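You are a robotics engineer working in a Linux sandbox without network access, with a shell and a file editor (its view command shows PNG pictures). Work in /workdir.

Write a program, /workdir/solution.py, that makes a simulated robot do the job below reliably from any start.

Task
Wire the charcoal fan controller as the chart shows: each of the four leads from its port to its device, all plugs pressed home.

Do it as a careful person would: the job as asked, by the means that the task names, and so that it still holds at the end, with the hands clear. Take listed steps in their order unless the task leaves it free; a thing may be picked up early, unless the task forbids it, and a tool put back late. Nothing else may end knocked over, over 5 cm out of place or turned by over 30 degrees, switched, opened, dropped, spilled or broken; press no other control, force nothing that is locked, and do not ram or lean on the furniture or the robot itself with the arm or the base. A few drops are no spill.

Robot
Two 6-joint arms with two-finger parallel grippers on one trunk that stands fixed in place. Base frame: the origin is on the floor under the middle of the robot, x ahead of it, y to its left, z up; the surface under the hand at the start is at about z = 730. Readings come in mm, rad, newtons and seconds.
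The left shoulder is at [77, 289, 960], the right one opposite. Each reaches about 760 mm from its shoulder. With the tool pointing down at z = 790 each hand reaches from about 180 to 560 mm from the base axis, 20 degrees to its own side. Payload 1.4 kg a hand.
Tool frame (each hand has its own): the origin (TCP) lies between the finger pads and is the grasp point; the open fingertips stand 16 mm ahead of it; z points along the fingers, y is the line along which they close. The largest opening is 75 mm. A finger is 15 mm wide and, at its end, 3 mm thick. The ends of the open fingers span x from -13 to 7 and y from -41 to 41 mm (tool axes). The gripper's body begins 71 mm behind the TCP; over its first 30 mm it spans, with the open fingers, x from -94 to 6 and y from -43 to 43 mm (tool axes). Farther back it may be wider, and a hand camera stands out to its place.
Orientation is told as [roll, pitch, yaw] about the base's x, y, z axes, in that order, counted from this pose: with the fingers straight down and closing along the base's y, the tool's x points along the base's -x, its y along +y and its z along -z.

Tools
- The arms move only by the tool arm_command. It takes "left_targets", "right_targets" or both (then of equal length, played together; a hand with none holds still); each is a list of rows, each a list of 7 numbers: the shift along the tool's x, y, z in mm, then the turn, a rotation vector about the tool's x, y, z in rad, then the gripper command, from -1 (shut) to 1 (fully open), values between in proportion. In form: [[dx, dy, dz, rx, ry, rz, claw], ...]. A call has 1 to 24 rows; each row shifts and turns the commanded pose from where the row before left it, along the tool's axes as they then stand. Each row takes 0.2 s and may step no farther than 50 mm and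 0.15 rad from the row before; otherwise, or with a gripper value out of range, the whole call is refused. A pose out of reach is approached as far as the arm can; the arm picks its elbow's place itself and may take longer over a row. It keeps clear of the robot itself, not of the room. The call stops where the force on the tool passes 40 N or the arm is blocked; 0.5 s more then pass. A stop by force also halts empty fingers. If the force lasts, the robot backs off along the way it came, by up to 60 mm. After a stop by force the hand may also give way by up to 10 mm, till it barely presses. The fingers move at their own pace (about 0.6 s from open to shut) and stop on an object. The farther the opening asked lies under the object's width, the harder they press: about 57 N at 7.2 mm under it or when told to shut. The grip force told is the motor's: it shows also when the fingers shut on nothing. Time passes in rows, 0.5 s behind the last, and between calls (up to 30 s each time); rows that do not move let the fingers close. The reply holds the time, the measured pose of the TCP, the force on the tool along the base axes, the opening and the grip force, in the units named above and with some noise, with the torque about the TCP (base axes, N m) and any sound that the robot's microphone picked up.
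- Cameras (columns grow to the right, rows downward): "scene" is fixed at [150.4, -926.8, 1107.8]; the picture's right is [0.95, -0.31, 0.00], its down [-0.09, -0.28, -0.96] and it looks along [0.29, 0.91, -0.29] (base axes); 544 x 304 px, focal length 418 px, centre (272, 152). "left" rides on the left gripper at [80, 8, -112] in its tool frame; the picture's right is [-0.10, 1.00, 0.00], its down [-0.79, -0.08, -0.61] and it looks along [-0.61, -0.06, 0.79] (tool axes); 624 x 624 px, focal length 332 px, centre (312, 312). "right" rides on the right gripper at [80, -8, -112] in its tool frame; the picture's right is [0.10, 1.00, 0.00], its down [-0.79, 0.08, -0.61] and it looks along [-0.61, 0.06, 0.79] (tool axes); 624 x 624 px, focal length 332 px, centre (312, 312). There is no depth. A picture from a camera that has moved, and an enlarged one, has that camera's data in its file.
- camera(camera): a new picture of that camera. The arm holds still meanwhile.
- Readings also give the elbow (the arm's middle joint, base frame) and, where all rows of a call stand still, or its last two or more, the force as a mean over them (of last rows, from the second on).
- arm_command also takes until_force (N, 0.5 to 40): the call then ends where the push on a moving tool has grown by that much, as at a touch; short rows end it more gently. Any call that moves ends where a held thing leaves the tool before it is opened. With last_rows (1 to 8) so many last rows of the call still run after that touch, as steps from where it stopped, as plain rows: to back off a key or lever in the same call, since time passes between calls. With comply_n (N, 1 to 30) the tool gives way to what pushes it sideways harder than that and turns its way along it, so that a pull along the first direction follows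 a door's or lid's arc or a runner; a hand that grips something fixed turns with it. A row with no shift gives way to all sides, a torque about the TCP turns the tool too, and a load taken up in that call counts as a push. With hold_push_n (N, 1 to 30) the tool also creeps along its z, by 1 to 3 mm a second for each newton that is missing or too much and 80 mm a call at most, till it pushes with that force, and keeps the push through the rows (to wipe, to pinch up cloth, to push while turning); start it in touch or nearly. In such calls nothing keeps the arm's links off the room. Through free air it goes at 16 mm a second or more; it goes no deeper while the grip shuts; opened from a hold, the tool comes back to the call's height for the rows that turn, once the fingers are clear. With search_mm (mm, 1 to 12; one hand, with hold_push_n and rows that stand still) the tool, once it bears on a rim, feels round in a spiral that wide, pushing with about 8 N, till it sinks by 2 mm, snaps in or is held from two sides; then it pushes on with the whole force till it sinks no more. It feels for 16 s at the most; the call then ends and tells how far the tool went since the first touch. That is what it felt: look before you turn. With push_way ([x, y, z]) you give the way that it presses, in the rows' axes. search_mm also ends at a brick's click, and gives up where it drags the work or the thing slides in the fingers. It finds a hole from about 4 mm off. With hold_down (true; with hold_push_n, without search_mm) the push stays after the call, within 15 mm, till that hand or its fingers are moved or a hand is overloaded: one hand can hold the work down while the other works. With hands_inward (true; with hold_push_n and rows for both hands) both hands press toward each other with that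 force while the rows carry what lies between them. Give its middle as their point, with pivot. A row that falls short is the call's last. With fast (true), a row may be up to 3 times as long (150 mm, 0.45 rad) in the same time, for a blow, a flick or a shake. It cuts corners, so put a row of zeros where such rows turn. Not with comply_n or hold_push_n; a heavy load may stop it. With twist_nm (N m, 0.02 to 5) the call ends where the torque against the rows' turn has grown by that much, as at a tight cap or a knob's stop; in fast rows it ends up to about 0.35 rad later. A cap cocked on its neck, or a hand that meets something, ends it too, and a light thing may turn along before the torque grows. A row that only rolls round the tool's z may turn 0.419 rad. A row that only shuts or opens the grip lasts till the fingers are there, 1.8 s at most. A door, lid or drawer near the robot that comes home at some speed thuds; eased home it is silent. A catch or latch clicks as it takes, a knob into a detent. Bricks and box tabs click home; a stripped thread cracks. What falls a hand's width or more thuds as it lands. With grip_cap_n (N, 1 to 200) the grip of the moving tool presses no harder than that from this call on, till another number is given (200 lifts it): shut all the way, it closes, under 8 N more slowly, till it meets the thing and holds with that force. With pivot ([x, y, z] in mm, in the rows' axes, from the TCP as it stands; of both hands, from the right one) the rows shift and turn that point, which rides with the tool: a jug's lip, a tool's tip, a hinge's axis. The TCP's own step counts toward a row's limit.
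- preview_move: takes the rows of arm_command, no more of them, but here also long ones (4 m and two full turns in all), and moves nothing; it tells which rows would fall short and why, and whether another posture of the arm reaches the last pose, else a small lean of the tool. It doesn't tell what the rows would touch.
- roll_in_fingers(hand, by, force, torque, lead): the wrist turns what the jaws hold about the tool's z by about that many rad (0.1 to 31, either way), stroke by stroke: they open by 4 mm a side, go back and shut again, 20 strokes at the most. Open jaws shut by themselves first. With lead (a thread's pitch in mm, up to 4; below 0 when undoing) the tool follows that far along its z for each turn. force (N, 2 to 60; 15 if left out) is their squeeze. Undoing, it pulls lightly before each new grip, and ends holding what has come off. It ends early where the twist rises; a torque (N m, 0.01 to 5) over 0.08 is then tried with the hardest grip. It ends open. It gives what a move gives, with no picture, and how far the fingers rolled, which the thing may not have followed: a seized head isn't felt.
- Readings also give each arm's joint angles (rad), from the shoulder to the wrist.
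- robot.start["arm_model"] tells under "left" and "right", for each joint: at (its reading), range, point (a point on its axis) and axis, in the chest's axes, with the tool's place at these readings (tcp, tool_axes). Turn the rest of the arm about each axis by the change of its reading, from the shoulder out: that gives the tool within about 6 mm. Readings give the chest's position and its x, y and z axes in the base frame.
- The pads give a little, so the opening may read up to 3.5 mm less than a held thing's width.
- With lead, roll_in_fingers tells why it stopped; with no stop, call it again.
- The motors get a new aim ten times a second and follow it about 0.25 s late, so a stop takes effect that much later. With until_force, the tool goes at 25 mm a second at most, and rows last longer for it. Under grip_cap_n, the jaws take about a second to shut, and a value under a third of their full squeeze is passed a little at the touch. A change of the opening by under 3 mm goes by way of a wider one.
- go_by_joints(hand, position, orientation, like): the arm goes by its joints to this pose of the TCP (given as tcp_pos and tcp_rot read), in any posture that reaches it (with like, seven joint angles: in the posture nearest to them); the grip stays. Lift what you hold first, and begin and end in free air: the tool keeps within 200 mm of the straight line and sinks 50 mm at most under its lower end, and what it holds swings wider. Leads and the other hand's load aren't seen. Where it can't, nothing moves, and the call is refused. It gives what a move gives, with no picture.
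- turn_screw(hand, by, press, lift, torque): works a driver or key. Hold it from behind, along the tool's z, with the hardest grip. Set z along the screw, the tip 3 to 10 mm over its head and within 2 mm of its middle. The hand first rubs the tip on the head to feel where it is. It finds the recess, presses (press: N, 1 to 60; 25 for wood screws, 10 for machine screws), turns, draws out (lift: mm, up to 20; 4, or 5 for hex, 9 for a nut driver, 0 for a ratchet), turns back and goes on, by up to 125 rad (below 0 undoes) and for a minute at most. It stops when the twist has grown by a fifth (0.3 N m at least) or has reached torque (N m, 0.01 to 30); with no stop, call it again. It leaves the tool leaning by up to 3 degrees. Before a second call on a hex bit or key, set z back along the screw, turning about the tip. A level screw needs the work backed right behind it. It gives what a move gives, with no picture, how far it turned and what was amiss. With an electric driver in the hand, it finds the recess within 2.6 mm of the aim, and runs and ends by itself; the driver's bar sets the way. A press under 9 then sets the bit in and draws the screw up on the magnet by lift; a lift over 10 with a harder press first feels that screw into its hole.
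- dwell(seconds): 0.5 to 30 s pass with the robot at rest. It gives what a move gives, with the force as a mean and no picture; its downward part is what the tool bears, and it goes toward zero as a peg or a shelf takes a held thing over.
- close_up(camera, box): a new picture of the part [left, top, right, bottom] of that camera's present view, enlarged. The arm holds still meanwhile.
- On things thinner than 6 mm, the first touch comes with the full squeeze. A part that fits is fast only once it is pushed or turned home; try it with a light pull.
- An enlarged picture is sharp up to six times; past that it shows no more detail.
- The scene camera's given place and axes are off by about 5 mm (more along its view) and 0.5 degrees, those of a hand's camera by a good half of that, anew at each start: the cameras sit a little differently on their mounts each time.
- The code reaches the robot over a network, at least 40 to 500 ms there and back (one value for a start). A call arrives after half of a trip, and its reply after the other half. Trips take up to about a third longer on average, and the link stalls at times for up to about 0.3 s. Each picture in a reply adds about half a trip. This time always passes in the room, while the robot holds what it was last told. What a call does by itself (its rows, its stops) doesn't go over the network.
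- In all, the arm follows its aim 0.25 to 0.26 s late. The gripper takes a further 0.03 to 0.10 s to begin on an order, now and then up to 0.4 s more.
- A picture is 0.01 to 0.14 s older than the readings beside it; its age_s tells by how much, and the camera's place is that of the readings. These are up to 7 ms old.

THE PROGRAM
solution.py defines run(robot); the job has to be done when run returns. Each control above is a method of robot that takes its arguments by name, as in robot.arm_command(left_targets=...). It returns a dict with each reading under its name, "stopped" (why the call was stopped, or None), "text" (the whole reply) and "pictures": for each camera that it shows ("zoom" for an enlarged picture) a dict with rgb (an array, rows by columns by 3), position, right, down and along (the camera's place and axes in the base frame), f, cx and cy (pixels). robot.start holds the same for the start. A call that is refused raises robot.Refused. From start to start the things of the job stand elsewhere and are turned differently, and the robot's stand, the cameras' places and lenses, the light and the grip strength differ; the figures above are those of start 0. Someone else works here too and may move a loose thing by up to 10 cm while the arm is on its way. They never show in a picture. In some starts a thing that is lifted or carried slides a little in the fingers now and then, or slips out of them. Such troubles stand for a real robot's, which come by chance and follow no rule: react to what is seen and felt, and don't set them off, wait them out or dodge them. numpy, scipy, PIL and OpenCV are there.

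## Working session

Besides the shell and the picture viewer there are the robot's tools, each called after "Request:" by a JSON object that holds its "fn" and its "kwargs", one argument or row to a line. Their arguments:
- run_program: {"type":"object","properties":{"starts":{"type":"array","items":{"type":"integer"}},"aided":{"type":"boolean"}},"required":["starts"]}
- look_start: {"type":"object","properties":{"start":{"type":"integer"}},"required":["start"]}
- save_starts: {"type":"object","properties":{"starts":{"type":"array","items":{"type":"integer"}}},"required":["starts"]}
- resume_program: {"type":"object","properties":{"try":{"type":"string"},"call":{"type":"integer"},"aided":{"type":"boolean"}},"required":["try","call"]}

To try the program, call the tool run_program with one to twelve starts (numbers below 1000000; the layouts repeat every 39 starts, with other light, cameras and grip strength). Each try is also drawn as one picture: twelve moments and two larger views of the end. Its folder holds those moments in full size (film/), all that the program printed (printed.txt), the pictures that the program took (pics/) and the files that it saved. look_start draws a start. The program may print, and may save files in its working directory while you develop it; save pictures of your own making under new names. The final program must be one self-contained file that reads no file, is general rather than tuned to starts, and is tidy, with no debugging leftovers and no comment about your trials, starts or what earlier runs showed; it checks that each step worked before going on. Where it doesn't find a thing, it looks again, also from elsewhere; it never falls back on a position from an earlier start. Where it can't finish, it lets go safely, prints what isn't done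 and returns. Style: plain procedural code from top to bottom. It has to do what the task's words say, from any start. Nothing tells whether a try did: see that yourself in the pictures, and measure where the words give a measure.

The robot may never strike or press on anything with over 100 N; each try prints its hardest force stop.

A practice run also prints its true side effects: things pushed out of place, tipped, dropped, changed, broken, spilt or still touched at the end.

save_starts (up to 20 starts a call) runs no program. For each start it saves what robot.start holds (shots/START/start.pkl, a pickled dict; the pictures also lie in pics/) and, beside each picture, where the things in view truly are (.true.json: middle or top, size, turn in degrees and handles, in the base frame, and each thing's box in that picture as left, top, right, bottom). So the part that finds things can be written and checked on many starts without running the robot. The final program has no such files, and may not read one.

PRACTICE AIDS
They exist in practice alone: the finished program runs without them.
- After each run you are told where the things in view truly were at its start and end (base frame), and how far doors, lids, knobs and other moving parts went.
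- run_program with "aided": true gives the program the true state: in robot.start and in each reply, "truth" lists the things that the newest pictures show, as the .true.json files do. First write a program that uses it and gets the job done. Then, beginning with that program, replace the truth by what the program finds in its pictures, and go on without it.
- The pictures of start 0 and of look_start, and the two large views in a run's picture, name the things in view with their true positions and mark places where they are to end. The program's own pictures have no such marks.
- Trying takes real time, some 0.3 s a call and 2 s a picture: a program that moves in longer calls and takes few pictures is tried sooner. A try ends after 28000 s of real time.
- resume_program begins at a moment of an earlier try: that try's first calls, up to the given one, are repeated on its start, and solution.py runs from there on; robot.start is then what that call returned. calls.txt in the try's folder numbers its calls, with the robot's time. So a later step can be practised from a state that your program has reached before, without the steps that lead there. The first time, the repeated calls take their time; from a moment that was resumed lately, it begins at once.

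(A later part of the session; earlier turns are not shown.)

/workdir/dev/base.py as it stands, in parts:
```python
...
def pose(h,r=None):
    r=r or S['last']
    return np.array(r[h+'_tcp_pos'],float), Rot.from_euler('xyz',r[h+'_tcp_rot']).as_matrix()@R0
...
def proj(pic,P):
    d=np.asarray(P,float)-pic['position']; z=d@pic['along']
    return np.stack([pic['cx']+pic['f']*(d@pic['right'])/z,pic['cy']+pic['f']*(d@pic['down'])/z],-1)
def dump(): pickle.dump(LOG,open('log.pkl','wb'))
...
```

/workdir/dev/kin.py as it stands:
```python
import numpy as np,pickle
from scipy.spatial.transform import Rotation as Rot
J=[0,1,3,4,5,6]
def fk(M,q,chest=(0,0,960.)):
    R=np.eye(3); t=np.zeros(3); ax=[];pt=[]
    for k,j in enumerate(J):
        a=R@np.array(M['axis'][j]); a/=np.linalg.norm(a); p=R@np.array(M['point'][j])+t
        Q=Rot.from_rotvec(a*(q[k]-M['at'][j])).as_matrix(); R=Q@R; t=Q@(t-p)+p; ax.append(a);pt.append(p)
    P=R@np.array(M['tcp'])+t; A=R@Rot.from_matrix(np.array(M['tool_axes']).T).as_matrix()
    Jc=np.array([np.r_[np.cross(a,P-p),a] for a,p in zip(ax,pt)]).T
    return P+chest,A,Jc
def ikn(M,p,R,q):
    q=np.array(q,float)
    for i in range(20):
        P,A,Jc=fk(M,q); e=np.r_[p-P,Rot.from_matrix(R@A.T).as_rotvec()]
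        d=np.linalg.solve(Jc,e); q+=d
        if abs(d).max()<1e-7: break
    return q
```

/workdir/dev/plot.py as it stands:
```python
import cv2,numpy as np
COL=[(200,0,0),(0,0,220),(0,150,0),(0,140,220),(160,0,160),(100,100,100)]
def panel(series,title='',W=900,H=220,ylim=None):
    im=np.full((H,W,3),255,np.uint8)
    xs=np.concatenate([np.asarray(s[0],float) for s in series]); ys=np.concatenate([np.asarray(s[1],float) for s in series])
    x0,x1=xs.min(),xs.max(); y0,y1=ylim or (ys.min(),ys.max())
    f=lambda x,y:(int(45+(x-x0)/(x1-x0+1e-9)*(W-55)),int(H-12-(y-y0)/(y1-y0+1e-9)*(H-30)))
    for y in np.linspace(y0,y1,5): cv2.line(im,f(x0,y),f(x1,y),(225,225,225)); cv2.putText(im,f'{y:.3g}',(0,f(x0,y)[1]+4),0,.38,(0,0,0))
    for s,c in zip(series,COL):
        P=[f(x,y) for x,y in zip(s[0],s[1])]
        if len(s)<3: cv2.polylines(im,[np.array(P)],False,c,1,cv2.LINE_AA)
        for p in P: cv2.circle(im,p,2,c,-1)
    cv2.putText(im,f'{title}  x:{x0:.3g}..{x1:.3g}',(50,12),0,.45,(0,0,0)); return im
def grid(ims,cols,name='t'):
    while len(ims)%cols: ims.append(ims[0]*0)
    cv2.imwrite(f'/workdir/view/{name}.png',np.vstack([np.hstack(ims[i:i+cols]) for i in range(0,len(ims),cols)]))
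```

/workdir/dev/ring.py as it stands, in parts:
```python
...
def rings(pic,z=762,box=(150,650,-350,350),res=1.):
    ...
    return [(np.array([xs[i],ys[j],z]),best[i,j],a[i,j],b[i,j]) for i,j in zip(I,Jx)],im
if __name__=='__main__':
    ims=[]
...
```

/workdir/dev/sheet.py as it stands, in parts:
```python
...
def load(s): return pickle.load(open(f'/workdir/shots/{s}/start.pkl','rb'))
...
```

View /workdir/view/t.png

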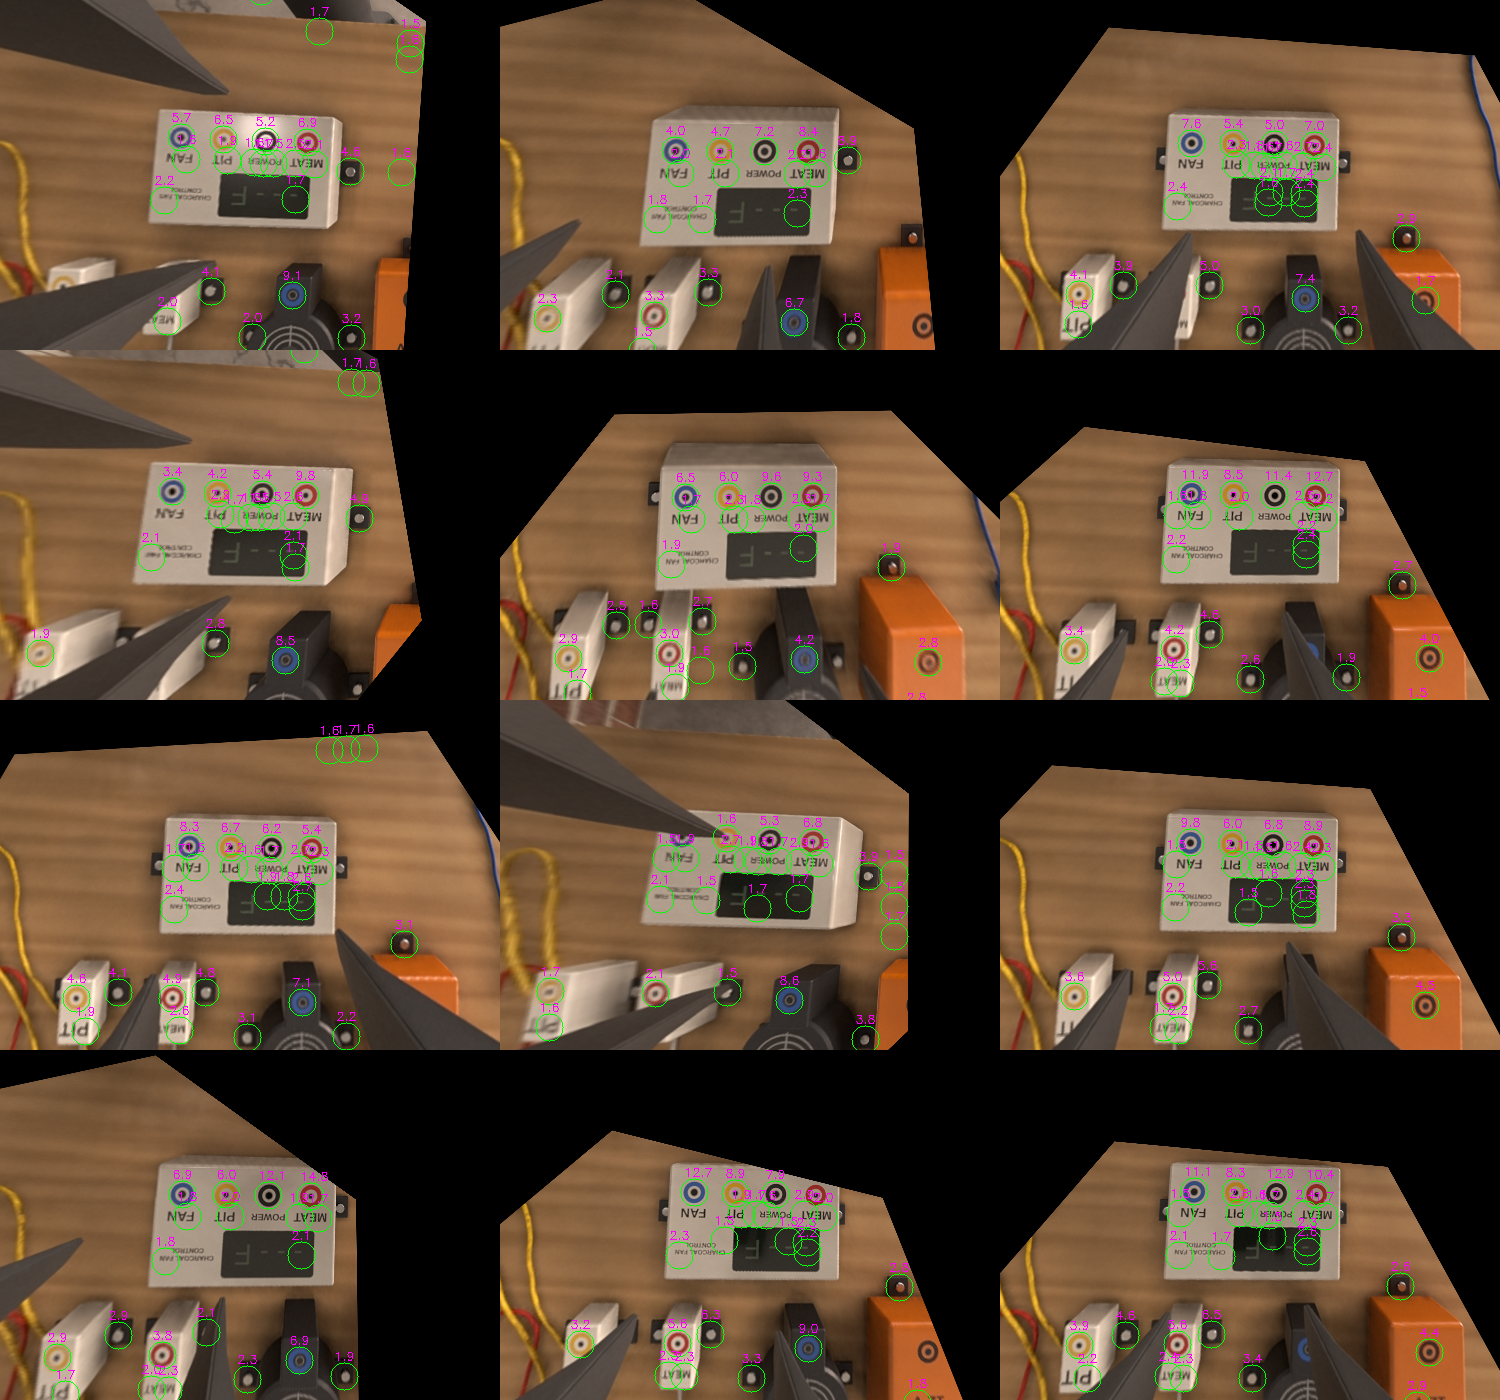

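```bash
cd /workdir/dev && cat > ring2.py <<'E'
import numpy as np,cv2,pickle,sys
from base import *
from ring import rings
from scipy.optimize import least_squares
def sample(pic,P):
    u=proj(pic,P).astype(np.float32); sh=u.shape[:-1]; u=u.reshape(-1,sh[-1],2)
    return cv2.remap(pic['rgb'].astype(np.float32),u[...,0],u[...,1],cv2.INTER_CUBIC,borderMode=cv2.BORDER_REPLICATE).reshape(*sh,3)
A=np.linspace(0,2*np.pi,48,endpoint=False); U=np.stack([np.cos(A),np.sin(A),0*A],-1)
def refine(pic,c):
    c=c.copy(); rs=np.arange(0,16,.25); s=1.
    for it in range(3):
        I=sample(pic,c+U[:,None]*rs[None,:,None]*s); m=np.median(I,0)
        ring=m[(rs>7.6)&(rs<9.4)].mean(0); out=m[(rs>12.5)&(rs<14)].mean(0); d=ring-out
        t=(I-out)@d/(d@d)
        g=np.gradient(cv2.GaussianBlur(t,(0,0),sigmaX=2,sigmaY=.1),axis=1)
        E=[]
        for sg,lo,hi in ((1,4.,8.5),(-1,8.5,13.5)):
            gg=np.where((rs>lo)&(rs<hi),sg*g,0); k=gg.argmax(1).clip(1,len(rs)-2); i=np.arange(len(A))
            a,b,e=sg*g[i,k-1],sg*g[i,k],sg*g[i,k+1]
            E.append((rs[k]+.25*np.clip(.5*(a-e)/(a-2*b+e-1e-9),-1,1))*s)
        B=np.c_[np.tile(np.c_[U[:,:2],np.cos(2*A),np.sin(2*A)],(2,1)),np.repeat(np.eye(2),len(A),0)]; y=np.r_[E[0],E[1]]; w=np.ones(len(y))
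        for k in range(6):
            x=np.linalg.lstsq(B*w[:,None],y*w,rcond=None)[0]; r=y-B@x; w=1/np.sqrt(1+(r/.25)**2)**2
        c[:2]+=x[:2]; s=np.clip((x[4]+x[5])/17.3,.7,1.4)
    return c,x[4],x[5],(abs(r)<.4).mean(),ring,out,m[(rs>3.5)&(rs<5)].mean(0),m[rs<1.2].mean(0)
if __name__=='__main__':
    out={}
    for s in (0,7,9):
      for h in ('left','right'):
        for k in range(26):
            pic,r=pickle.load(open(f'/workdir/runs/016_start{s}/{h}{k:02d}.pkl','rb'))
            R,im=rings(pic,box=(180,600,-320,320)); o=[]
            for p,sc,a,b in R:
                if sc<2: continue
                o.append((sc,)+refine(pic,p))
            out[s,h,k]=o
    pickle.dump(out,open('rings016.pkl','wb'))
    np.set_printoptions(precision=1,suppress=True,linewidth=200)
    for key in ((7,'left',5),(0,'right',3),(9,'right',6)):
        for o in out[key]: print(*[np.round(x,2) for x in o])
        print()
E
time python ring2.py
```

```text
11.88 [343.7 -59.1 762. ] 6.72 10.99 1.0 [ 54.4  78.5 126.4] [176.6 157.9 139.6] [160.7 144.4 129.8] [44.  38.3 35. ]
8.52 [344.4 -17.  762. ] 6.68 10.79 1.0 [182.8 131.9  28.4] [168.4 149.3 132. ] [168.8 150.1 133.2] [10.5  7.7  5.8]
11.4 [345.1  24.4 762. ] 6.62 10.66 1.0 [38.6 33.5 30.4] [168.1 149.2 131.7] [151.4 135.3 121.3] [8.  6.9 5. ]
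12.7 [345.8  65.1 762. ] 6.5 10.58 1.0 [152.2  45.   37. ] [167.6 149.3 131.2] [168.3 150.2 132.6] [37.7 33.  28.6]
2.49 [365.1  53.6 762. ] 5.7 11.34 0.25 [173.9 155.4 137.3] [173.4 154.6 136.3] [172.9 154.8 137.3] [177.8 158.7 141.9]
2.17 [369.2  72.5 762. ] 4.62 8.11 0.31 [170.4 152.1 134.6] [173.4 155.  136.6] [164.1 147.6 131. ] [62.9 52.4 45. ]
2.19 [393.4  57.  762. ] 7.02 13.05 0.31 [51.5 47.  41.2] [52.2 48.2 42.3] [51.6 47.3 41.4] [51.2 46.9 41.3]
2.36 [405.1  56.9 762. ] 6.79 11.74 0.27 [52.4 48.3 42.2] [53.1 48.7 42.8] [53.2 48.9 42.8] [54.1 48.7 42.9]
2.16 [409.1 -75.5 762. ] 6.81 12.52 0.26 [184.5 165.7 147.3] [183.2 164.3 146.2] [182.1 163.8 145.4] [184.5 166.1 147. ]
2.72 [434.9 152.2 762. ] 4.55 8.76 0.64 [41.2 27.4 21.1] [63.5 44.7 28.1] [144.8  83.9  59.5] [148.8  79.1  44.9]
4.6 [484.8 -40.7 762. ] 5.02 10.56 0.56 [44.2 38.  32.7] [97.4 73.  49.6] [164.4 150.1 137.7] [161.1 145.9 130.3]
4.15 [498.9 -76.5 762. ] 7.21 11.18 0.99 [149.8  58.7  47.4] [209.9 186.1 166.5] [212.4 189.9 170.7] [46.3 35.9 25.8]
3.39 [ 500.4 -175.9  762. ] 7.2 11.61 1.0 [193.2 146.   67.8] [208.6 184.8 162.1] [210.  187.3 165.8] [54.6 44.  33.6]
4.01 [507.5 179.2 762. ] 7.01 10.99 1.0 [68.7 44.5 31.2] [194.9 103.4  48.8] [173.7 105.7  74.7] [59.9 49.2 42.4]
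2.59 [529.4   0.1 762. ] 5.02 9.71 0.62 [38.2 29.6 22.8] [60.8 49.4 36.9] [153.5 139.  127.3] [163.1 145.4 128.5]
2.05 [531.5 -86.9 762. ] 4.89 8.19 0.36 [206.4 185.9 166.1] [202.9 182.1 161.9] [143.5 126.6 109.9] [191.4 173.2 156.2]
2.29 [534.6 -69.1 762. ] 6.56 11.27 0.38 [204.3 183.6 163.7] [159.9 139.8 120.5] [181.  162.9 146.5] [185.2 165.5 147.8]

9.82 [274.5  29.2 762. ] 6.43 10.65 1.0 [146.3  40.7  33.4] [163.  147.4 134.7] [165.3 150.6 137.9] [26.5 22.9 21.5]
9.75 [275.8 -12.  762. ] 6.42 10.61 1.0 [35.7 31.5 29.5] [161.2 145.1 132.4] [148.3 136.  126.7] [10.1  7.9  6.6]
8.64 [277.2 -53.1 762. ] 6.35 10.57 1.0 [176.8 129.1  29.8] [162.2 146.7 133.4] [163.6 148.1 136.2] [11.1 10.1  9.6]
7.81 [278.5 -93.9 762. ] 6.32 10.56 1.0 [ 53.1  76.1 126.1] [166.  149.8 136.5] [154.1 140.5 130.4] [30.9 27.5 23.3]
2.22 [293.7  18.6 762. ] 5.21 10.8 0.16 [164.5 149.  136. ] [165.1 148.7 136.3] [163.1 147.5 134.9] [175.6 161.6 149.7]
2.31 [321.5 -13.5 762. ] 7.05 11.62 0.33 [37.9 35.3 31.1] [38.7 37.  32.3] [38.4 36.3 31.6] [38.3 36.7 31.8]
2.04 [320.8   3.8 762. ] 5.51 10.83 0.25 [37.8 35.6 31.3] [37.6 35.2 31.2] [37.3 35.5 31. ] [38.3 35.5 32.1]
2.71 [321.4  22.4 762. ] 5.95 11.22 0.3 [37.2 35.  31. ] [38.1 35.6 31.4] [38.  36.  31.7] [36.9 35.4 31.5]
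2.23 [ 340.1 -103.7  762. ] 7.05 12.37 0.3 [169.9 153.6 139.8] [168.6 152.8 138.9] [168.4 152.7 139.2] [170.  154.1 140.4]
3.16 [362.8 125.  762. ] 4.49 10.12 0.59 [22.7 15.2 13.1] [45.7 32.7 17. ] [97.1 76.6 66.6] [93.6 63.  46.7]
4.0 [412.3 -68.1 762. ] 4.44 10.26 0.59 [31.8 27.8 24.7] [76.5 57.8 42.5] [123.  114.1 108.6] [115.5 104.8  96.8]
2.62 [ 414.4 -148.9  762. ] 4.39 10.29 0.65 [34.7 29.6 26.9] [64.3 49.5 37.2] [126.6 117.2 110.6] [117.5 106.1  98.2]
7.78 [417.8 -97.1 762. ] 6.06 9.92 0.99 [138.3  40.4  32. ] [184.5 166.5 150.9] [195.2 176.3 162.6] [28.5 23.6 19. ]
7.27 [419.1  27.4 762. ] 6.01 10.47 0.98 [ 49.5  75.3 123.4] [42.8 40.2 41.4] [73.7 70.6 72.9] [36.3 32.3 29.8]
4.37 [419.1 147.1 762. ] 6.35 10.42 0.95 [39.2 23.1 15.2] [140.5  74.8  36.9] [123.6  82.8  60.9] [41.5 36.1 34.5]
6.57 [ 420.1 -184.6  762. ] 5.94 9.92 1.0 [180.7 133.4  40. ] [187.9 169.3 152.9] [196.5 178.2 162.3] [28.2 21.5 17.6]
2.88 [ 446.6 -177.8  762. ] 7.09 12.0 0.27 [189.6 171.8 156. ] [156.1 135.8 118.9] [162.9 148.5 136.4] [30.2 21.4 13.9]
4.36 [450.7 -26.2 762. ] 4.39 9.43 0.64 [30.3 25.9 24.2] [44.6 36.4 33. ] [122.5 113.3 108.7] [111.2 100.2  95.2]

10.6 [343.  -22.6 762. ] 6.69 11.08 1.0 [ 56.9  82.2 140.4] [179.3 166.8 158.9] [166.3 155.8 151.2] [52.6 51.1 51.1]
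7.7 [343.5  19.9 762. ] 6.72 11.15 1.0 [181.2 138.8  48.9] [171.7 160.4 153.4] [173.6 162.5 156.9] [54.1 50.8 49.5]
13.39 [343.9  62.8 762. ] 6.8 11.18 1.0 [50.9 46.8 46.2] [173.3 162.3 155.7] [157.5 148.  143.1] [55.3 53.1 51.3]
9.01 [344.5 106.2 762. ] 6.89 11.28 1.0 [147.4  55.7  51.4] [172.1 161.9 154.9] [175.1 164.5 159. ] [55.5 51.4 50.8]
7.39 [346.6 -61.8 762. ] 4.51 10.25 0.52 [38.1 34.4 33.8] [89.1 69.5 52.3] [169.4 160.9 158.5] [157.9 148.4 146.6]
2.27 [366.5  95.  762. ] 5.43 10.37 0.3 [173.9 162.6 156. ] [173.7 162.8 156.7] [152.2 142.6 138. ] [155.1 148.1 142.5]
2.0 [408.7 -33.7 762. ] 6.79 12.05 0.31 [189.1 175.7 168.2] [187.  173.7 166.1] [186.9 174.  166.4] [188.7 176.4 168.7]
2.34 [426.7 191.2 762. ] 5.01 9.24 0.51 [46.3 28.8 23. ] [81.5 59.  39. ] [135.3  92.9  75. ] [134.8  82.3  56.3]
4.11 [468.7 -93.1 762. ] 4.71 8.68 0.47 [39.3 35.  33. ] [97.9 77.8 57.8] [154.7 148.6 145.6] [145.4 137.7 135.3]
3.8 [469.8 -61.9 762. ] 4.78 9.26 0.47 [35.1 30.9 29.1] [91.9 74.  57.4] [166.3 158.  154.7] [152.2 143.2 140.2]
5.26 [492.4 -32.3 762. ] 6.88 10.96 0.96 [138.8  52.5  46.7] [214.8 196.9 186.6] [226.2 205.6 197. ] [37.  30.4 24.1]
4.27 [517.6 242.1 762. ] 7.52 12.14 0.78 [84.4 47.1 29.6] [214.2 128.7  83.9] [192.6 133.7 107.2] [88.1 59.3 48.8]
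2.56 [523.2 -39.9 762. ] 4.56 9.72 0.29 [213.1 197.7 187.3] [206.2 190.8 180.3] [141.6 129.3 119.5] [213.6 200.8 192.1]
2.15 [527.1 -24.9 762. ] 6.88 10.67 0.34 [216.9 201.5 191. ] [152.8 127.4 110.4] [189.5 175.8 166.4] [158.1 144.1 136. ]
2.03 [572. 233. 762.] 6.38 10.99 0.31 [211.6 126.4  81.5] [212.4 124.2  75.6] [161.1  94.4  61.5] [164.1 108.7  83.8]

real	1m13.906s
user	1m13.377s
sys	0m0.763s
```

```bash
cd /workdir/dev && cat > ba.py <<'E'
import numpy as np,pickle,sys
from base import *
from kin import *
from scipy.optimize import least_squares
np.set_printoptions(precision=2,suppress=True,linewidth=200)
D=pickle.load(open('rings016.pkl','rb'))
def colour(c):
    r,g,b=c
    if b>1.4*r: return 'blue'
    if r>100 and g<.55*r: return 'red'
    if r>100 and b<.65*g: return 'yellow'
    return 'black'
NAMES=[(c,e) for e in (0,1) for c in ('red','black','yellow','blue')]
def data(s,h):
    V=[]; xs=[o[1][0] for k in range(26) for o in D[s,h,k] if o[4]>.85 and colour(o[5])=='yellow']; mid=np.percentile(xs,20)+75
    for k in range(26):
        pic,r=pickle.load(open(f'/workdir/runs/016_start{s}/{h}{k:02d}.pkl','rb'))
        ob={}
        for o in D[s,h,k]:
            if o[4]>.85 and o[1][0]<mid+150: ob[NAMES.index((colour(o[5]),int(o[1][0]>mid)))]=(proj(pic,o[1]),o[1],o[3],o[2])
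        V.append((pic,r,ob))
    return V
if __name__=='__main__':
  for s in (0,7,9):
    for h in ('left','right'):
        V=data(s,h); print(s,h,[len(v[2]) for v in V])
        # free BA: points and camera poses, weak prior to readings
        P0=np.array([np.median([v[2][i][1] for v in V if i in v[2]],0) for i in range(8)])
        V=[v for v in V if len(v[2])>=5]
        def res(x):
            P=x[:24].reshape(8,3); r=[]
            for k,(pic,_,ob) in enumerate(V):
                d=x[25+6*k:31+6*k]; R=Rot.from_rotvec(d[3:]/1000).as_matrix()@np.array([pic['right'],pic['down'],pic['along']]).T
                Q=(P[list(ob)]-pic['position']-d[:3])@R
                r+=[((Q[:,:2]/Q[:,2:]*pic['f']*(1+x[24]/1000)+[pic['cx'],pic['cy']]-[o[0] for o in ob.values()]).ravel()/.1),d[:3]/10,d[3:]/60]
            return np.concatenate(r)
        o=least_squares(res,np.r_[P0.ravel(),np.zeros(1+6*len(V))],loss='soft_l1'); P=o.x[:24].reshape(8,3)
        print('rms',np.sqrt(np.mean(o.fun**2))*.1,'f',o.x[24]); 
        ey=P[0]-P[3]; L=np.linalg.norm(ey); ey/=L; ex=(P[4]+P[6])/2-P[0]; ex-=ey*(ex@ey); ex/=np.linalg.norm(ex); Q=(P-P[0])@np.array([ex,ey,np.cross(ex,ey)]).T
        print(L); print(Q.T*120/L)
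        pickle.dump((o.x,V),open(f'ba{s}{h}.pkl','wb'))
E
time python ba.py
```

```text
0 left [7, 7, 8, 5, 8, 5, 8, 5, 6, 6, 4, 4, 5, 6, 7, 6, 8, 6, 8, 7, 8, 6, 6, 7, 8, 7]
rms 5.985620022044092 f -183.8023789996535
116.89809872189171
[[   0.      0.69    0.25   -0.    142.36   78.79  144.82  138.15]
 [   0.    -41.41  -81.65 -120.   -126.9    75.23 -224.03    3.8 ]
 [   0.     -2.99   -3.04    0.      4.87  105.01   -4.87   24.36]]
0 right [5, 6, 8, 8, 6, 6, 8, 4, 7, 4, 6, 7, 4, 5, 7, 5, 5, 8, 7, 6, 3, 7, 4, 7, 3, 7]
rms 0.020131068236492865 f 1.0036611097993169
121.74183235802101
[[   0.      0.      0.     -0.    145.    144.87  144.82  144.83]
 [   0.    -40.02  -80.03 -120.   -129.95  110.1  -219.72   -5.1 ]
 [   0.     -0.     -0.01   -0.     -0.04    9.98    0.04    6.07]]
7 left [5, 6, 6, 5, 6, 7, 7, 3, 7, 6, 6, 7, 5, 7, 6, 5, 6, 6, 8, 6, 7, 7, 7, 7, 8, 6]
rms 10.288642941864556 f 0.8453220286502305
118.72875793855549
[[   0.      0.     -0.     -0.    145.18  144.95  145.    145.04]
 [   0.    -40.01  -80.01 -120.   -130.15  110.16 -220.06   -5.05]
 [   0.     -0.01   -0.02   -0.     -0.08    9.86    0.08    5.89]]
7 right [6, 7, 6, 7, 4, 8, 7, 7, 6, 4, 6, 7, 8, 5, 6, 6, 5, 6, 3, 7, 6, 6, 8, 6, 8, 7]
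rms 16.171648663759875 f 0.03212737081064869
116.65929812727151
[[   0.      0.      0.02    0.    144.66  144.83  144.34  144.64]
 [   0.    -39.99  -80.   -120.   -130.13  109.76 -219.82   -5.3 ]
 [   0.     -0.01   -0.03   -0.     -0.15    9.37    0.15    5.71]]
9 left [5, 6, 7, 6, 6, 7, 7, 5, 7, 6, 5, 7, 5, 7, 7, 5, 6, 6, 7, 6, 6, 7, 7, 7, 7, 8]
rms 20.654433029440725 f -0.15919605220620214
108.14066302150177
[[   0.      0.01    0.03   -0.    144.8   143.92  144.82  145.06]
 [   0.    -40.02  -80.05 -120.   -129.87  109.7  -219.72   -4.95]
 [   0.     -0.05   -0.1     0.      0.08   10.94   -0.08    5.56]]
9 right [6, 6, 7, 7, 5, 8, 5, 7, 6, 6, 5, 7, 8, 5, 7, 8, 6, 6, 5, 5, 7, 8, 8, 6, 7, 7]
rms 0.01899083048638242 f 1.904276953913785
120.43732161054645
[[   0.     -0.01    0.      0.    144.9   144.72  144.94  144.68]
 [   0.    -40.02  -80.01 -120.   -129.99  109.96 -219.83   -5.16]
 [   0.      0.02   -0.      0.      0.03    9.86   -0.03    6.06]]
real	2m18.106s
user	4m7.488s
sys	0m0.244s
```

```bash
cd /workdir/dev && export OMP_NUM_THREADS=1 && cat > pnp.py <<'E'
from ba import *
import itertools
G=np.array([[0,0,0],[0,-40,0],[0,-80,0],[0,-120,0],[145,-130,0],[145,110,10],[145,-220,0],[145,-5,6.]])
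def pnp(pic,ob):
    def fit(ids):
        R0_=np.array([pic['right'],pic['down'],pic['along']]).T; t0=np.mean([G[i]-ob[i][1] for i in ids],0)+pic['position']
        def res(x):
            Q=(G[ids]-t0-x[:3])@(Rot.from_rotvec(x[3:]).as_matrix()@R0_)
            return (Q[:,:2]/Q[:,2:]*pic['f']+[pic['cx'],pic['cy']]-[ob[i][0] for i in ids]).ravel()
        o=least_squares(res,np.zeros(6),x_scale=[100]*3+[1]*3)
        C=np.linalg.inv(o.jac.T@o.jac)*.03**2
        return t0+o.x[:3],Rot.from_rotvec(o.x[3:]).as_matrix()@R0_,np.sqrt(np.mean(o.fun**2)),np.sqrt(np.diag(C))
    ids=list(ob); b=fit(ids)
    if b[2]>.1 and len(ids)>5: b=min((fit(list(c)) for c in itertools.combinations(ids,len(ids)-1)),key=lambda b:b[2])
    return b
if __name__=='__main__':
  O={}
  for s in (0,7,9):
    for h in ('left','right'):
        O[s,h]=[]
        for pic,r,ob in data(s,h):
            if len(ob)<5: continue
            t,R,e,sd=pnp(pic,ob)
            if e<.12 and sd[3:].max()<.004: O[s,h].append((t,R,{k:v for k,v in pic.items() if k!='rgb'},r,sd,e))
        print(s,h,len(O[s,h]),np.median([o[4] for o in O[s,h]],0)*[1,1,1,1e3,1e3,1e3],np.median([o[5] for o in O[s,h]]))
  pickle.dump(O,open('pnp016.pkl','wb'))
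  print(O[0,'left'][0][2],O[0,'left'][0][3])
  print(pickle.load(open('../runs/016_start0/model.pkl','rb'))['left'])
E
time python pnp.py
```

```text
0 left 22 [0.09 0.06 0.06 0.2  0.34 0.12] 0.05519216897060412
0 right 20 [0.09 0.06 0.06 0.24 0.37 0.14] 0.0368387081154401
7 left 25 [0.07 0.06 0.08 0.25 0.31 0.13] 0.03916480982628065
7 right 22 [0.08 0.07 0.07 0.24 0.34 0.15] 0.0389124314771689
9 left 24 [0.07 0.06 0.07 0.22 0.3  0.11] 0.04692469150776023
9 right 26 [0.1  0.07 0.08 0.25 0.37 0.17] 0.04023783085131989
{'position': array([ 349.1,  164. , 1027.1]), 'right': array([ 0.99, -0.07,  0.15]), 'down': array([-0.15, -0.73,  0.67]), 'along': array([ 0.06, -0.68, -0.73]), 'f': 331.5, 'cx': 312.0, 'cy': 312.0, 'age_s': 0.029} {'stopped': None, 'text': "time: 70.8\nleft_tcp_pos: [357.8, 73.9, 923.2]\nleft_tcp_rot: [0.138, -0.094, -1.553]\nleft_wrist_force: [-0.5, 0.1, -1.1]\nleft_torque: [0.03, 0.05, 0.02]\nleft_opening: 74.9\nleft_finger_force: 0.1\nleft_joint angles: [0.747, 0.367, 0.0, 1.613, 1.0, 1.599, -0.803]\nleft_elbow: [143.9, 222.0, 1207.0]\nright_tcp_pos: [296.8, -427.9, 959.7]\nright_tcp_rot: [-0.002, -0.007, -0.007]\nright_wrist_force: [-0.9, 1.2, -0.8]\nright_torque: [-0.01, -0.04, 0.0]\nright_opening: 74.9\nright_finger_force: 0.1\nright_joint angles: [-0.429, 0.136, 0.0, 1.761, 1.239, 1.569, -0.422]\nright_elbow: [110.8, -323.1, 1222.0]\nleft joints allow a turn about the tool's z of: [1.222, -2.967]\nchest position: [-0.1, -0.1, 959.9]\nchest axes: [[1.0, 0.0, 0.0], [0.0, 1.0, 0.0], [0.0, 0.0, 1.0]]", 'time': 70.8, 'left_tcp_pos': [357.8, 73.9, 923.2], 'left_tcp_rot': [0.138, -0.094, -1.553], 'left_wrist_force': [-0.5, 0.1, -1.1], 'left_torque': [0.03, 0.05, 0.02], 'left_opening': 74.9, 'left_finger_force': 0.1, 'left_joint angles': [0.747, 0.367, 0.0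, 1.613, 1.0, 1.599, -0.803], 'left_elbow': [143.9, 222.0, 1207.0], 'right_tcp_pos': [296.8, -427.9, 959.7], 'right_tcp_rot': [-0.002, -0.007, -0.007], 'right_wrist_force': [-0.9, 1.2, -0.8], 'right_torque': [-0.01, -0.04, 0.0], 'right_opening': 74.9, 'right_finger_force': 0.1, 'right_joint angles': [-0.429, 0.136, 0.0, 1.761, 1.239, 1.569, -0.422], 'right_elbow': [110.8, -323.1, 1222.0], "left joints allow a turn about the tool's z of": [1.222, -2.967], 'chest position': [-0.1, -0.1, 959.9], 'chest axes': [[1.0, 0.0, 0.0], [0.0, 1.0, 0.0], [0.0, 0.0, 1.0]], 'truth': [{'name': 'red lead', 'centre': [381.0, -383.0, 732.0], 'corners': [[498.0, -434.0, 736.0], [508.0, -387.0, 736.0], [281.0, -340.0, 732.0], [272.0, -379.0, 732.0]], 'top_z': 736.0}, {'name': 'red plug', 'centre': [531.0, -392.0, 736.0], 'size': [12.0, 12.0, 50.0], 'yaw': -103.0, 'tilt': 90, 'foot_top_z': [730.0, 743.0]}, {'name': 'red plug', 'centre': [520.0, -439.0, 736.0], 'size': [12.0, 12.0, 50.0], 'yaw': -103.0, 'tilt': 90, 'foot_top_z': [730.0, 743.0]}, {'name': 'black lead', 'centre': [347.0, 397.0, 732.0], 'corners': [[241.0, 370.0, 732.0], [458.0, 376.0, 736.0], [480.0, 419.0, 736.0], [240.0, 406.0, 732.0]], 'top_z': 736.0}, {'name': 'black plug', 'centre': [498.0, 410.0, 736.0], 'size': [12.0, 12.0, 46.0], 'yaw': -117.0, 'tilt': 90, 'foot_top_z': [730.0, 743.0]}, {'name': 'black plug', 'centre': [476.0, 367.0, 736.0], 'size': [12.0, 12.0, 46.0], 'yaw': -117.0, 'tilt': 90, 'foot_top_z': [730.0, 742.0]}, {'name': 'yellow lead', 'centre': [408.0, -264.0, 732.0], 'corners': [[319.0, -327.0, 732.0], [516.0, -227.0, 736.0], [509.0, -179.0, 736.0], [306.0, -298.0, 732.0]], 'top_z': 736.0}, {'name': 'yellow plug', 'centre': [532.0, -176.0, 736.0], 'size': [12.0, 12.0, 50.0], 'yaw': -82.0, 'tilt': 90, 'foot_top_z':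 [730.0, 743.0]}, {'name': 'yellow plug', 'centre': [538.0, -224.0, 736.0], 'size': [12.0, 12.0, 50.0], 'yaw': -82.0, 'tilt': 90, 'foot_top_z': [730.0, 743.0]}, {'name': 'blue lead', 'centre': [380.0, 288.0, 732.0], 'corners': [[277.0, 262.0, 732.0], [507.0, 274.0, 736.0], [503.0, 322.0, 736.0], [276.0, 303.0, 732.0]], 'top_z': 736.0}, {'name': 'blue plug', 'centre': [524.0, 323.0, 736.0], 'size': [12.0, 12.0, 46.0], 'yaw': -86.0, 'tilt': 90, 'foot_top_z': [730.0, 743.0]}, {'name': 'blue plug', 'centre': [527.0, 275.0, 736.0], 'size': [12.0, 12.0, 46.0], 'yaw': -86.0, 'tilt': 90, 'foot_top_z': [730.0, 742.0]}, {'name': 'wiring chart', 'centre': [702.0, -148.0, 863.0], 'size': [420.0, 193.0, 265.0], 'yaw': -92.0, 'tilt': 0, 'foot_top_z': [730.0, 995.0]}]}
{'at': [0.57491, 0.32952, 0.0, 1.52315, 1.28229, 1.5619, 0.57055], 'range': [[-2.58309, 3.01942], [-1.53589, 2.05949], [0.0, 0.0], [0.03491, 3.05433], [-1.53589, 1.53589], [0.03491, 3.10669], [-2.05949, 2.05949]], 'point': [[60.0, 300.0, -40.9], [76.8, 289.1, 0.0], [76.8, 289.1, 0.0], [148.5, 242.7, 249.8], [360.0, 105.6, 239.3], [393.5, 83.9, 165.6], [360.4, 105.0, 130.0]], 'axis': [[0.0, 0.0, -1.0], [0.5438, 0.8392, 0.0], [0.0, 0.0, 0.0], [0.5438, 0.8392, 0.0], [0.5438, 0.8392, 0.0], [0.8392, -0.5438, 0.0067], [-0.0008, 0.0111, 0.9999]], 'slides': [False, False, False, False, False, False, False], 'tcp': [316.5, 103.7, -1.0], 'tool_axes': [[-1.0, 0.0043, -0.0009], [0.0043, 0.9999, -0.0111], [0.0008, -0.0111, -0.9999]]}
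real	0m1.728s
user	0m1.426s
sys	0m0.166s
```

```bash
cd /workdir/dev && export OMP_NUM_THREADS=1 && cat > km.py <<'E'
from ba import *
O=pickle.load(open('pnp016.pkl','rb'))
def chain(M,q):
    R=np.eye(3); t=np.zeros(3); ax=[];pt=[]
    for k,j in enumerate(J):
        a=R@np.array(M['axis'][j]); a/=np.linalg.norm(a); p=R@np.array(M['point'][j])+t
        Q=Rot.from_rotvec(a*(q[k]-M['at'][j])).as_matrix(); R=Q@R; t=Q@(t-p)+p; ax.append(a);pt.append(p+[0,0,960])
    return np.array(ax),np.array(pt)
def setup(s,h):
    M=pickle.load(open(f'../runs/016_start{s}/model.pkl','rb'))[h]; out=[]
    for t,R,pic,r,sd,e in O[s,h]:
        q=np.array(r[h+'_joint angles'])[J]; ax,pt=chain(M,q); p,Rt=pose(h,r)
        Rc=np.array([pic['right'],pic['down'],pic['along']]).T
        # gravity levers: hand mass at 90 mm behind the tcp, forearm, upper arm
        mh=p+Rt@[-40,0,-120]; lev=lambda m,k:np.cross(m-pt[k],[0,0,-1.])@ax[k]
        tq=np.array([lev(mh,k) for k in range(6)]); tq[1]+=.8*lev(pt[3],1)+.8*lev(pt[2],1); tq[2]+=.8*lev(pt[3],2)
        out.append(dict(t=t,R=R,q=q,ax=ax,pt=pt,c=pic['position'],Rc=Rc,tq=tq,F=np.array(r[h+'_wrist_force']),T=np.array(r[h+'_torque']),p=p))
    return out
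def fit(V,feats,show=False,level=True):
    nf=feats(V[0]).shape[1]
    def res(x,raw=False):
        W=Rot.from_rotvec([x[10]/1e3,x[11]/1e3,x[3]/1e3]).as_matrix(); r=[]
        for v in V:
            dq=feats(v)@x[12:]/1e3; c=v['c']+v['Rc']@x[4:7]; R=v['Rc']@Rot.from_rotvec(x[7:10]/1e3).as_matrix()
            for k in range(5,-1,-1):
                Q=Rot.from_rotvec(v['ax'][k]*dq[k]).as_matrix(); c=Q@(c-v['pt'][k])+v['pt'][k]; R=Q@R
            r.append(np.r_[W@v['t']+x[:3]-c,Rot.from_matrix(W@v['R']@R.T).as_rotvec()*1e3])
        if raw: return np.array(r)
        return np.r_[(np.array(r)/[1,1,1,3,3,3]).ravel(),x[4:7]/4,x[7:10]/7,x[10:12]/(.01 if level else 100),x[12:]/100]
    x=np.zeros(12+nf); x[:3]=[300,50,762]; o=least_squares(res,x)
    r=res(o.x,True); print('  rms',r.std(0),'base',o.x[:4],o.x[10:12],'cam',o.x[4:10],'\n     par',o.x[12:].round(1))
    return o.x,r
if __name__=='__main__':
  for s in (0,7,9):
    for h in ('left','right'):
        V=setup(s,h); print(s,h)
        fit(V,lambda v:np.eye(6)[:,1:])
        fit(V,lambda v:np.c_[np.eye(6)[:,1:],np.diag(v['tq']/300)[:,1:]])
        fit(V,lambda v:np.c_[np.eye(6)[:,1:],np.diag(v['tq']/300)[:,1:],np.diag(v['q']-[0,.4,1.5,1.2,1.57,0])])
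E
time python km.py
```

```text
0 left
  rms [1.25 1.27 1.64 5.03 1.54 6.39] base [293.    31.91 775.42 -12.65] [-0.  0.] cam [ 1.49 -2.17 -1.34 -8.56  2.09  1.36] 
     par [-32.6  14.8 -10.4   1.4 -85.1]
  rms [1.26 1.24 1.61 4.16 1.88 6.18] base [293.53  31.5  775.58 -12.96] [-0.  0.] cam [ 1.52 -2.33 -1.26 -7.36  2.38  1.36] 
     par [-32.2 -25.7 -10.6   1.4 -85.5   0.5  23.5  23.7 -97.1 104.3]
  rms [1.24 1.26 1.53 4.15 2.05 6.08] base [293.39  32.62 777.99 -11.33] [-0.  0.] cam [ 1.49 -1.34 -2.62 -5.62  2.05  1.17] 
     par [-89.2  -3.8 -10.5   1.4 -85.6  22.7  10.4  -7.2  27.8  89.1  -2.8 -50.6  -7.7 -10.7  19.6  -1.2]
0 right
  rms [1.02 0.99 1.43 4.76 1.44 7.19] base [305.1   24.86 771.96 -10.77] [0. 0.] cam [ 0.16  0.07  4.8  -2.69 -1.97 -0.92] 
     par [-30.2   7.2 -26.9  71.3  36.4]
  rms [0.94 0.98 1.34 4.39 1.75 7.23] base [304.09  24.05 776.64 -12.43] [0. 0.] cam [ 0.34  0.1   4.42 -1.98 -1.63 -0.62] 
     par [-46.1  33.6 -14.9  72.1  38.1   3.3 -22.4  48.7 -46.6 -17.4]
  rms [0.93 1.01 1.3  4.42 1.65 6.96] base [308.06  23.46 775.71 -20.5 ] [0. 0.] cam [ 0.58 -0.23  4.06 -0.83 -1.55 -0.72] 
     par [  0.  -21.3 -12.5  71.8  37.4 -11.8   5.9  -0.2 -15.  -29.7 -10.9  35.2   8.8  -1.6   4.2  -3.9]
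7 left
  rms [1.01 1.16 1.24 3.95 1.77 4.94] base [329.83  79.56 780.07  -4.73] [-0.  0.] cam [-0.88  0.47 -2.92 -2.73  3.5   2.67] 
     par [-26.4  -0.1  69.3  21.8  27.1]
  rms [1.02 1.13 1.2  3.08 1.89 4.78] base [329.92  79.61 781.3   -5.4 ] [-0.  0.] cam [-0.8   0.39 -2.95 -1.67  3.63  2.79] 
     par [-31.  -30.3  71.1  21.8  26.5   1.3  17.   32.1 -81.2  78.4]
  rms [1.   1.13 1.16 3.11 1.93 4.74] base [330.47  80.7  783.21  -2.12] [-0.  0.] cam [-0.86  1.19 -3.94 -0.88  3.48  2.68] 
     par [-63.6 -19.7  72.5  21.9  26.4  14.3   9.5   9.3 -10.1  64.5  -4.7 -29.6  -4.4  -7.2  10.5  -0.5]
7 right
  rms [1.17 1.13 1.52 3.88 1.76 7.96] base [357.17  89.63 769.86   8.07] [0. 0.] cam [ 1.12 -3.7   0.21 -1.34  0.17  1.  ] 
     par [-16.2   5.6 -61.5 -10.3  69.5]
  rms [0.99 1.19 1.42 3.72 2.04 7.94] base [355.69  87.99 774.52   6.59] [0. 0.] cam [ 1.15 -3.97  0.13 -0.95  0.26  1.2 ] 
     par [-44.9  -9.3 -49.1  -9.9  70.9   6.7   7.6  39.  -19.8 -18.5]
  rms [1.06 1.19 1.39 3.83 1.81 7.42] base [364.62  84.08 775.36 -12.63] [0. 0.] cam [ 1.18 -3.11 -1.14 -2.34 -0.18  0.87] 
     par [ -6.6 -57.3 -42.6  -9.9  71.4  -3.9  28.5 -13.7 -58.3 -46.3 -24.1  21.9   6.   -3.9 -11.3  -2.1]
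9 left
  rms [1.13 1.35 1.51 5.52 1.25 5.34] base [340.69  79.04 778.09  -6.79] [-0.  0.] cam [ 1.12 -0.09 -1.31 -4.75  0.07 -0.83] 
     par [-24.1   3.9  13.6  23.9  35.2]
  rms [1.11 1.26 1.34 4.31 2.02 5.1 ] base [340.64  79.05 778.    -7.  ] [-0.  0.] cam [ 1.05 -0.34 -1.15 -3.36 -0.82 -1.32] 
     par [ -31.9  -85.3   12.2   25.4   35.4    2.6   58.2   19.  -132.2   81.9]
  rms [1.09 1.26 1.23 4.32 1.98 5.02] base [340.69  80.64 781.86  -3.89] [-0.  0.] cam [ 0.92  1.08 -2.94 -1.61 -1.17 -1.59] 
     par [-104.4  -54.9   14.8   25.6   35.    30.9   38.1  -13.2  -10.5   66.1   -5.   -63.3   -8.9  -12.7   19.5   -0.7]
9 right
  rms [1.27 1.04 1.57 5.   2.44 7.14] base [333.44  79.38 771.08   4.32] [0. 0.] cam [-2.56 -1.62  1.92 -7.39  2.9   2.7 ] 
     par [-25.8  16.5  25.7  24.    3.2]
  rms [1.08 1.09 1.46 4.47 2.93 7.11] base [331.85  77.88 777.48   2.69] [0. 0.] cam [-2.38 -1.63  1.38 -6.21  3.27  2.94] 
     par [-55.3  13.1  41.6  24.4   4.8   6.8  -3.1  57.7 -53.8  38.4]
  rms [1.05 1.13 1.42 4.45 2.66 6.91] base [336.84  76.55 778.4   -7.61] [0. 0.] cam [-2.27 -1.28  0.65 -6.11  2.55  2.38] 
     par [ -2.7 -61.3  49.3  23.8   5.2 -11.5  36.5 -38.7 -25.3  13.1 -12.9  40.4   6.3 -13.    2.1  -2.1]
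real	0m13.537s
user	0m13.437s
sys	0m0.084s
```

```bash
cd /workdir/dev && export OMP_NUM_THREADS=1 && cat > km2.py <<'E'
from km import *
from plot import *
ims=[]
for s in (0,7,9):
    for h in ('left','right'):
        V=setup(s,h); print(s,h)
        Q=[np.array(pickle.load(open(f'../runs/016_start{s}/{h}{k:02d}.pkl','rb'))[1][h+'_joint angles'])[J] for k in range(26)]
        W=[]
        for v in V:
            k=[i for i in range(26) if np.allclose(Q[i],v['q'])][0]
            if k: v['dq']=Q[k]-Q[k-1]; W.append(v)
        V=W
        x,r=fit(V,lambda v:np.c_[np.eye(6)[:,1:],np.diag(v['tq']/300)[:,1:4]])
        # joint-space residual
        E=[]
        for v,e in zip(V,r):
            Jc=np.array([np.r_[np.cross(a,v['c']-p),a*1e3] for a,p in zip(v['ax'],v['pt'])]).T
            E.append(np.linalg.solve(Jc,e)*1e3)
        E=np.array(E); print('  joint rms',E.std(0))
        if s==0 or h=='right' and s==7:
          for k in range(6): ims.append(panel([([v['dq'][k] for v in V],E[:,k],0)],f'{s}{h} j{k+1} vs dq',W=300,H=170))
          for k in range(6): ims.append(panel([([v['tq'][k] for v in V],E[:,k],0)],f'{s}{h} j{k+1} vs tq',W=300,H=170))
        x,r=fit(V,lambda v:np.c_[np.eye(6)[:,1:],np.diag(v['tq']/300)[:,1:4],np.diag(np.clip(v['dq']/.02,-1,1))])
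grid(ims,6)
E
time python km2.py
```

```text
0 left
  rms [1.29 1.28 1.68 4.64 1.5  6.39] base [293.18  31.81 774.79 -12.9 ] [-0.  0.] cam [ 1.53 -2.93 -0.76 -9.01  2.13  1.27] 
     par [-33.3 -25.4 -10.3   1.3 -85.8   0.6  24.5  25.3]
  joint rms [3.63 1.84 5.74 4.51 4.76 8.14]
  rms [1.28 1.27 1.54 4.47 1.68 6.03] base [292.72  31.97 776.38 -13.68] [-0.  0.] cam [ 1.2  -2.08 -1.82 -9.27  1.2   0.87] 
     par [-25.7 -13.   -8.6   1.7 -85.9  -2.7  16.5  17.9  -1.6  -0.2  -3.1  -2.4  -0.6  -0.9]
0 right
  rms [0.9  0.94 1.34 4.82 1.47 6.8 ] base [304.02  23.84 777.24 -11.16] [0. 0.] cam [ 0.28  0.16  4.28 -2.81 -1.87 -0.9 ] 
     par [-46.5  35.8 -12.6  71.7  37.5   3.6 -25.2  55. ]
  joint rms [3.22 2.23 4.62 4.85 4.27 6.97]
  rms [0.94 1.02 1.25 4.7  1.71 5.71] base [305.47  24.96 781.33 -13.68] [0. 0.] cam [ 0.31  1.77  2.68 -3.02 -2.17 -1.02] 
     par [-32.9  31.4  -2.2  72.1  39.4   1.  -33.7  56.6  -3.1   2.7   3.    1.8  -0.2  -0.6]
7 left
  rms [1.03 1.13 1.27 3.5  1.46 4.82] base [329.63  79.93 780.14  -5.39] [-0.  0.] cam [-0.7  -0.23 -2.49 -3.46  3.38  2.54] 
     par [-30.5 -31.8  70.4  21.5  26.2   1.2  19.3  32.2]
  joint rms [3.42 1.7  4.5  3.47 3.33 6.14]
  rms [1.   1.11 1.22 3.32 1.41 4.32] base [329.54  79.72 781.77  -6.92] [-0.  0.] cam [-0.97  0.64 -3.53 -3.69  2.85  2.16] 
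     par [-27.8 -31.9  72.4  21.7  25.1   0.3  18.3  27.6  -2.   -0.9  -2.3  -1.7  -0.6  -0.3]
7 right
  rms [0.98 1.17 1.43 3.89 1.86 7.51] base [355.98  88.32 774.11   8.02] [0. 0.] cam [ 1.08 -3.83  0.05 -1.07  0.44  1.15] 
     par [-41.9 -17.7 -49.8  -9.7  70.3   6.5  12.1  33.6]
  joint rms [3.21 2.89 4.55 4.   3.1  8.09]
  rms [1.18 1.29 1.43 3.74 1.67 5.74] base [358.25  89.44 775.57   4.99] [0. 0.] cam [ 0.99 -2.26 -1.25 -1.35 -0.67  0.57] 
     par [-31.4 -66.  -46.2 -10.   71.8   6.2  36.   13.   -3.6  -0.1   1.7   0.4   0.1  -0.1]
9 left
  rms [1.11 1.27 1.37 4.99 1.98 5.19] base [340.4   79.39 776.56  -7.03] [-0.  0.] cam [ 1.2  -1.04 -0.55 -5.52 -0.92 -1.45] 
     par [-31.  -86.3  11.4  24.5  34.9   2.3  60.5  18.3]
  joint rms [3.55 2.15 4.92 3.87 4.73 7.08]
  rms [1.1  1.25 1.37 4.75 1.82 4.92] base [340.69  78.94 778.31  -8.24] [-0.  0.] cam [ 1.06 -0.15 -1.38 -5.92 -0.92 -1.32] 
     par [-26.7 -99.   15.9  24.   33.9   1.3  65.8  -0.8  -1.6  -0.2  -1.1  -2.   -0.9   0.8]
9 right
  rms [1.05 1.07 1.47 4.92 2.6  6.86] base [331.81  77.79 777.68   3.79] [0. 0.] cam [-2.45 -1.59  1.4  -7.57  3.13  2.9 ] 
     par [-54.7  14.5  43.1  24.6   4.2   6.8  -4.8  59.4]
  joint rms [3.29 3.17 4.69 4.76 4.06 7.81]
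  rms [1.16 1.22 1.45 4.81 2.49 5.46] base [333.73  78.94 781.02   1.74] [0. 0.] cam [-2.6   0.17 -0.3  -7.49  2.32  2.5 ] 
     par [-42.8 -10.1  51.   24.3   5.6   5.2   1.4  49.4  -3.4   1.7   2.6   1.1   0.   -1.4]
real	0m6.812s
user	0m6.664s
sys	0m0.104s
```

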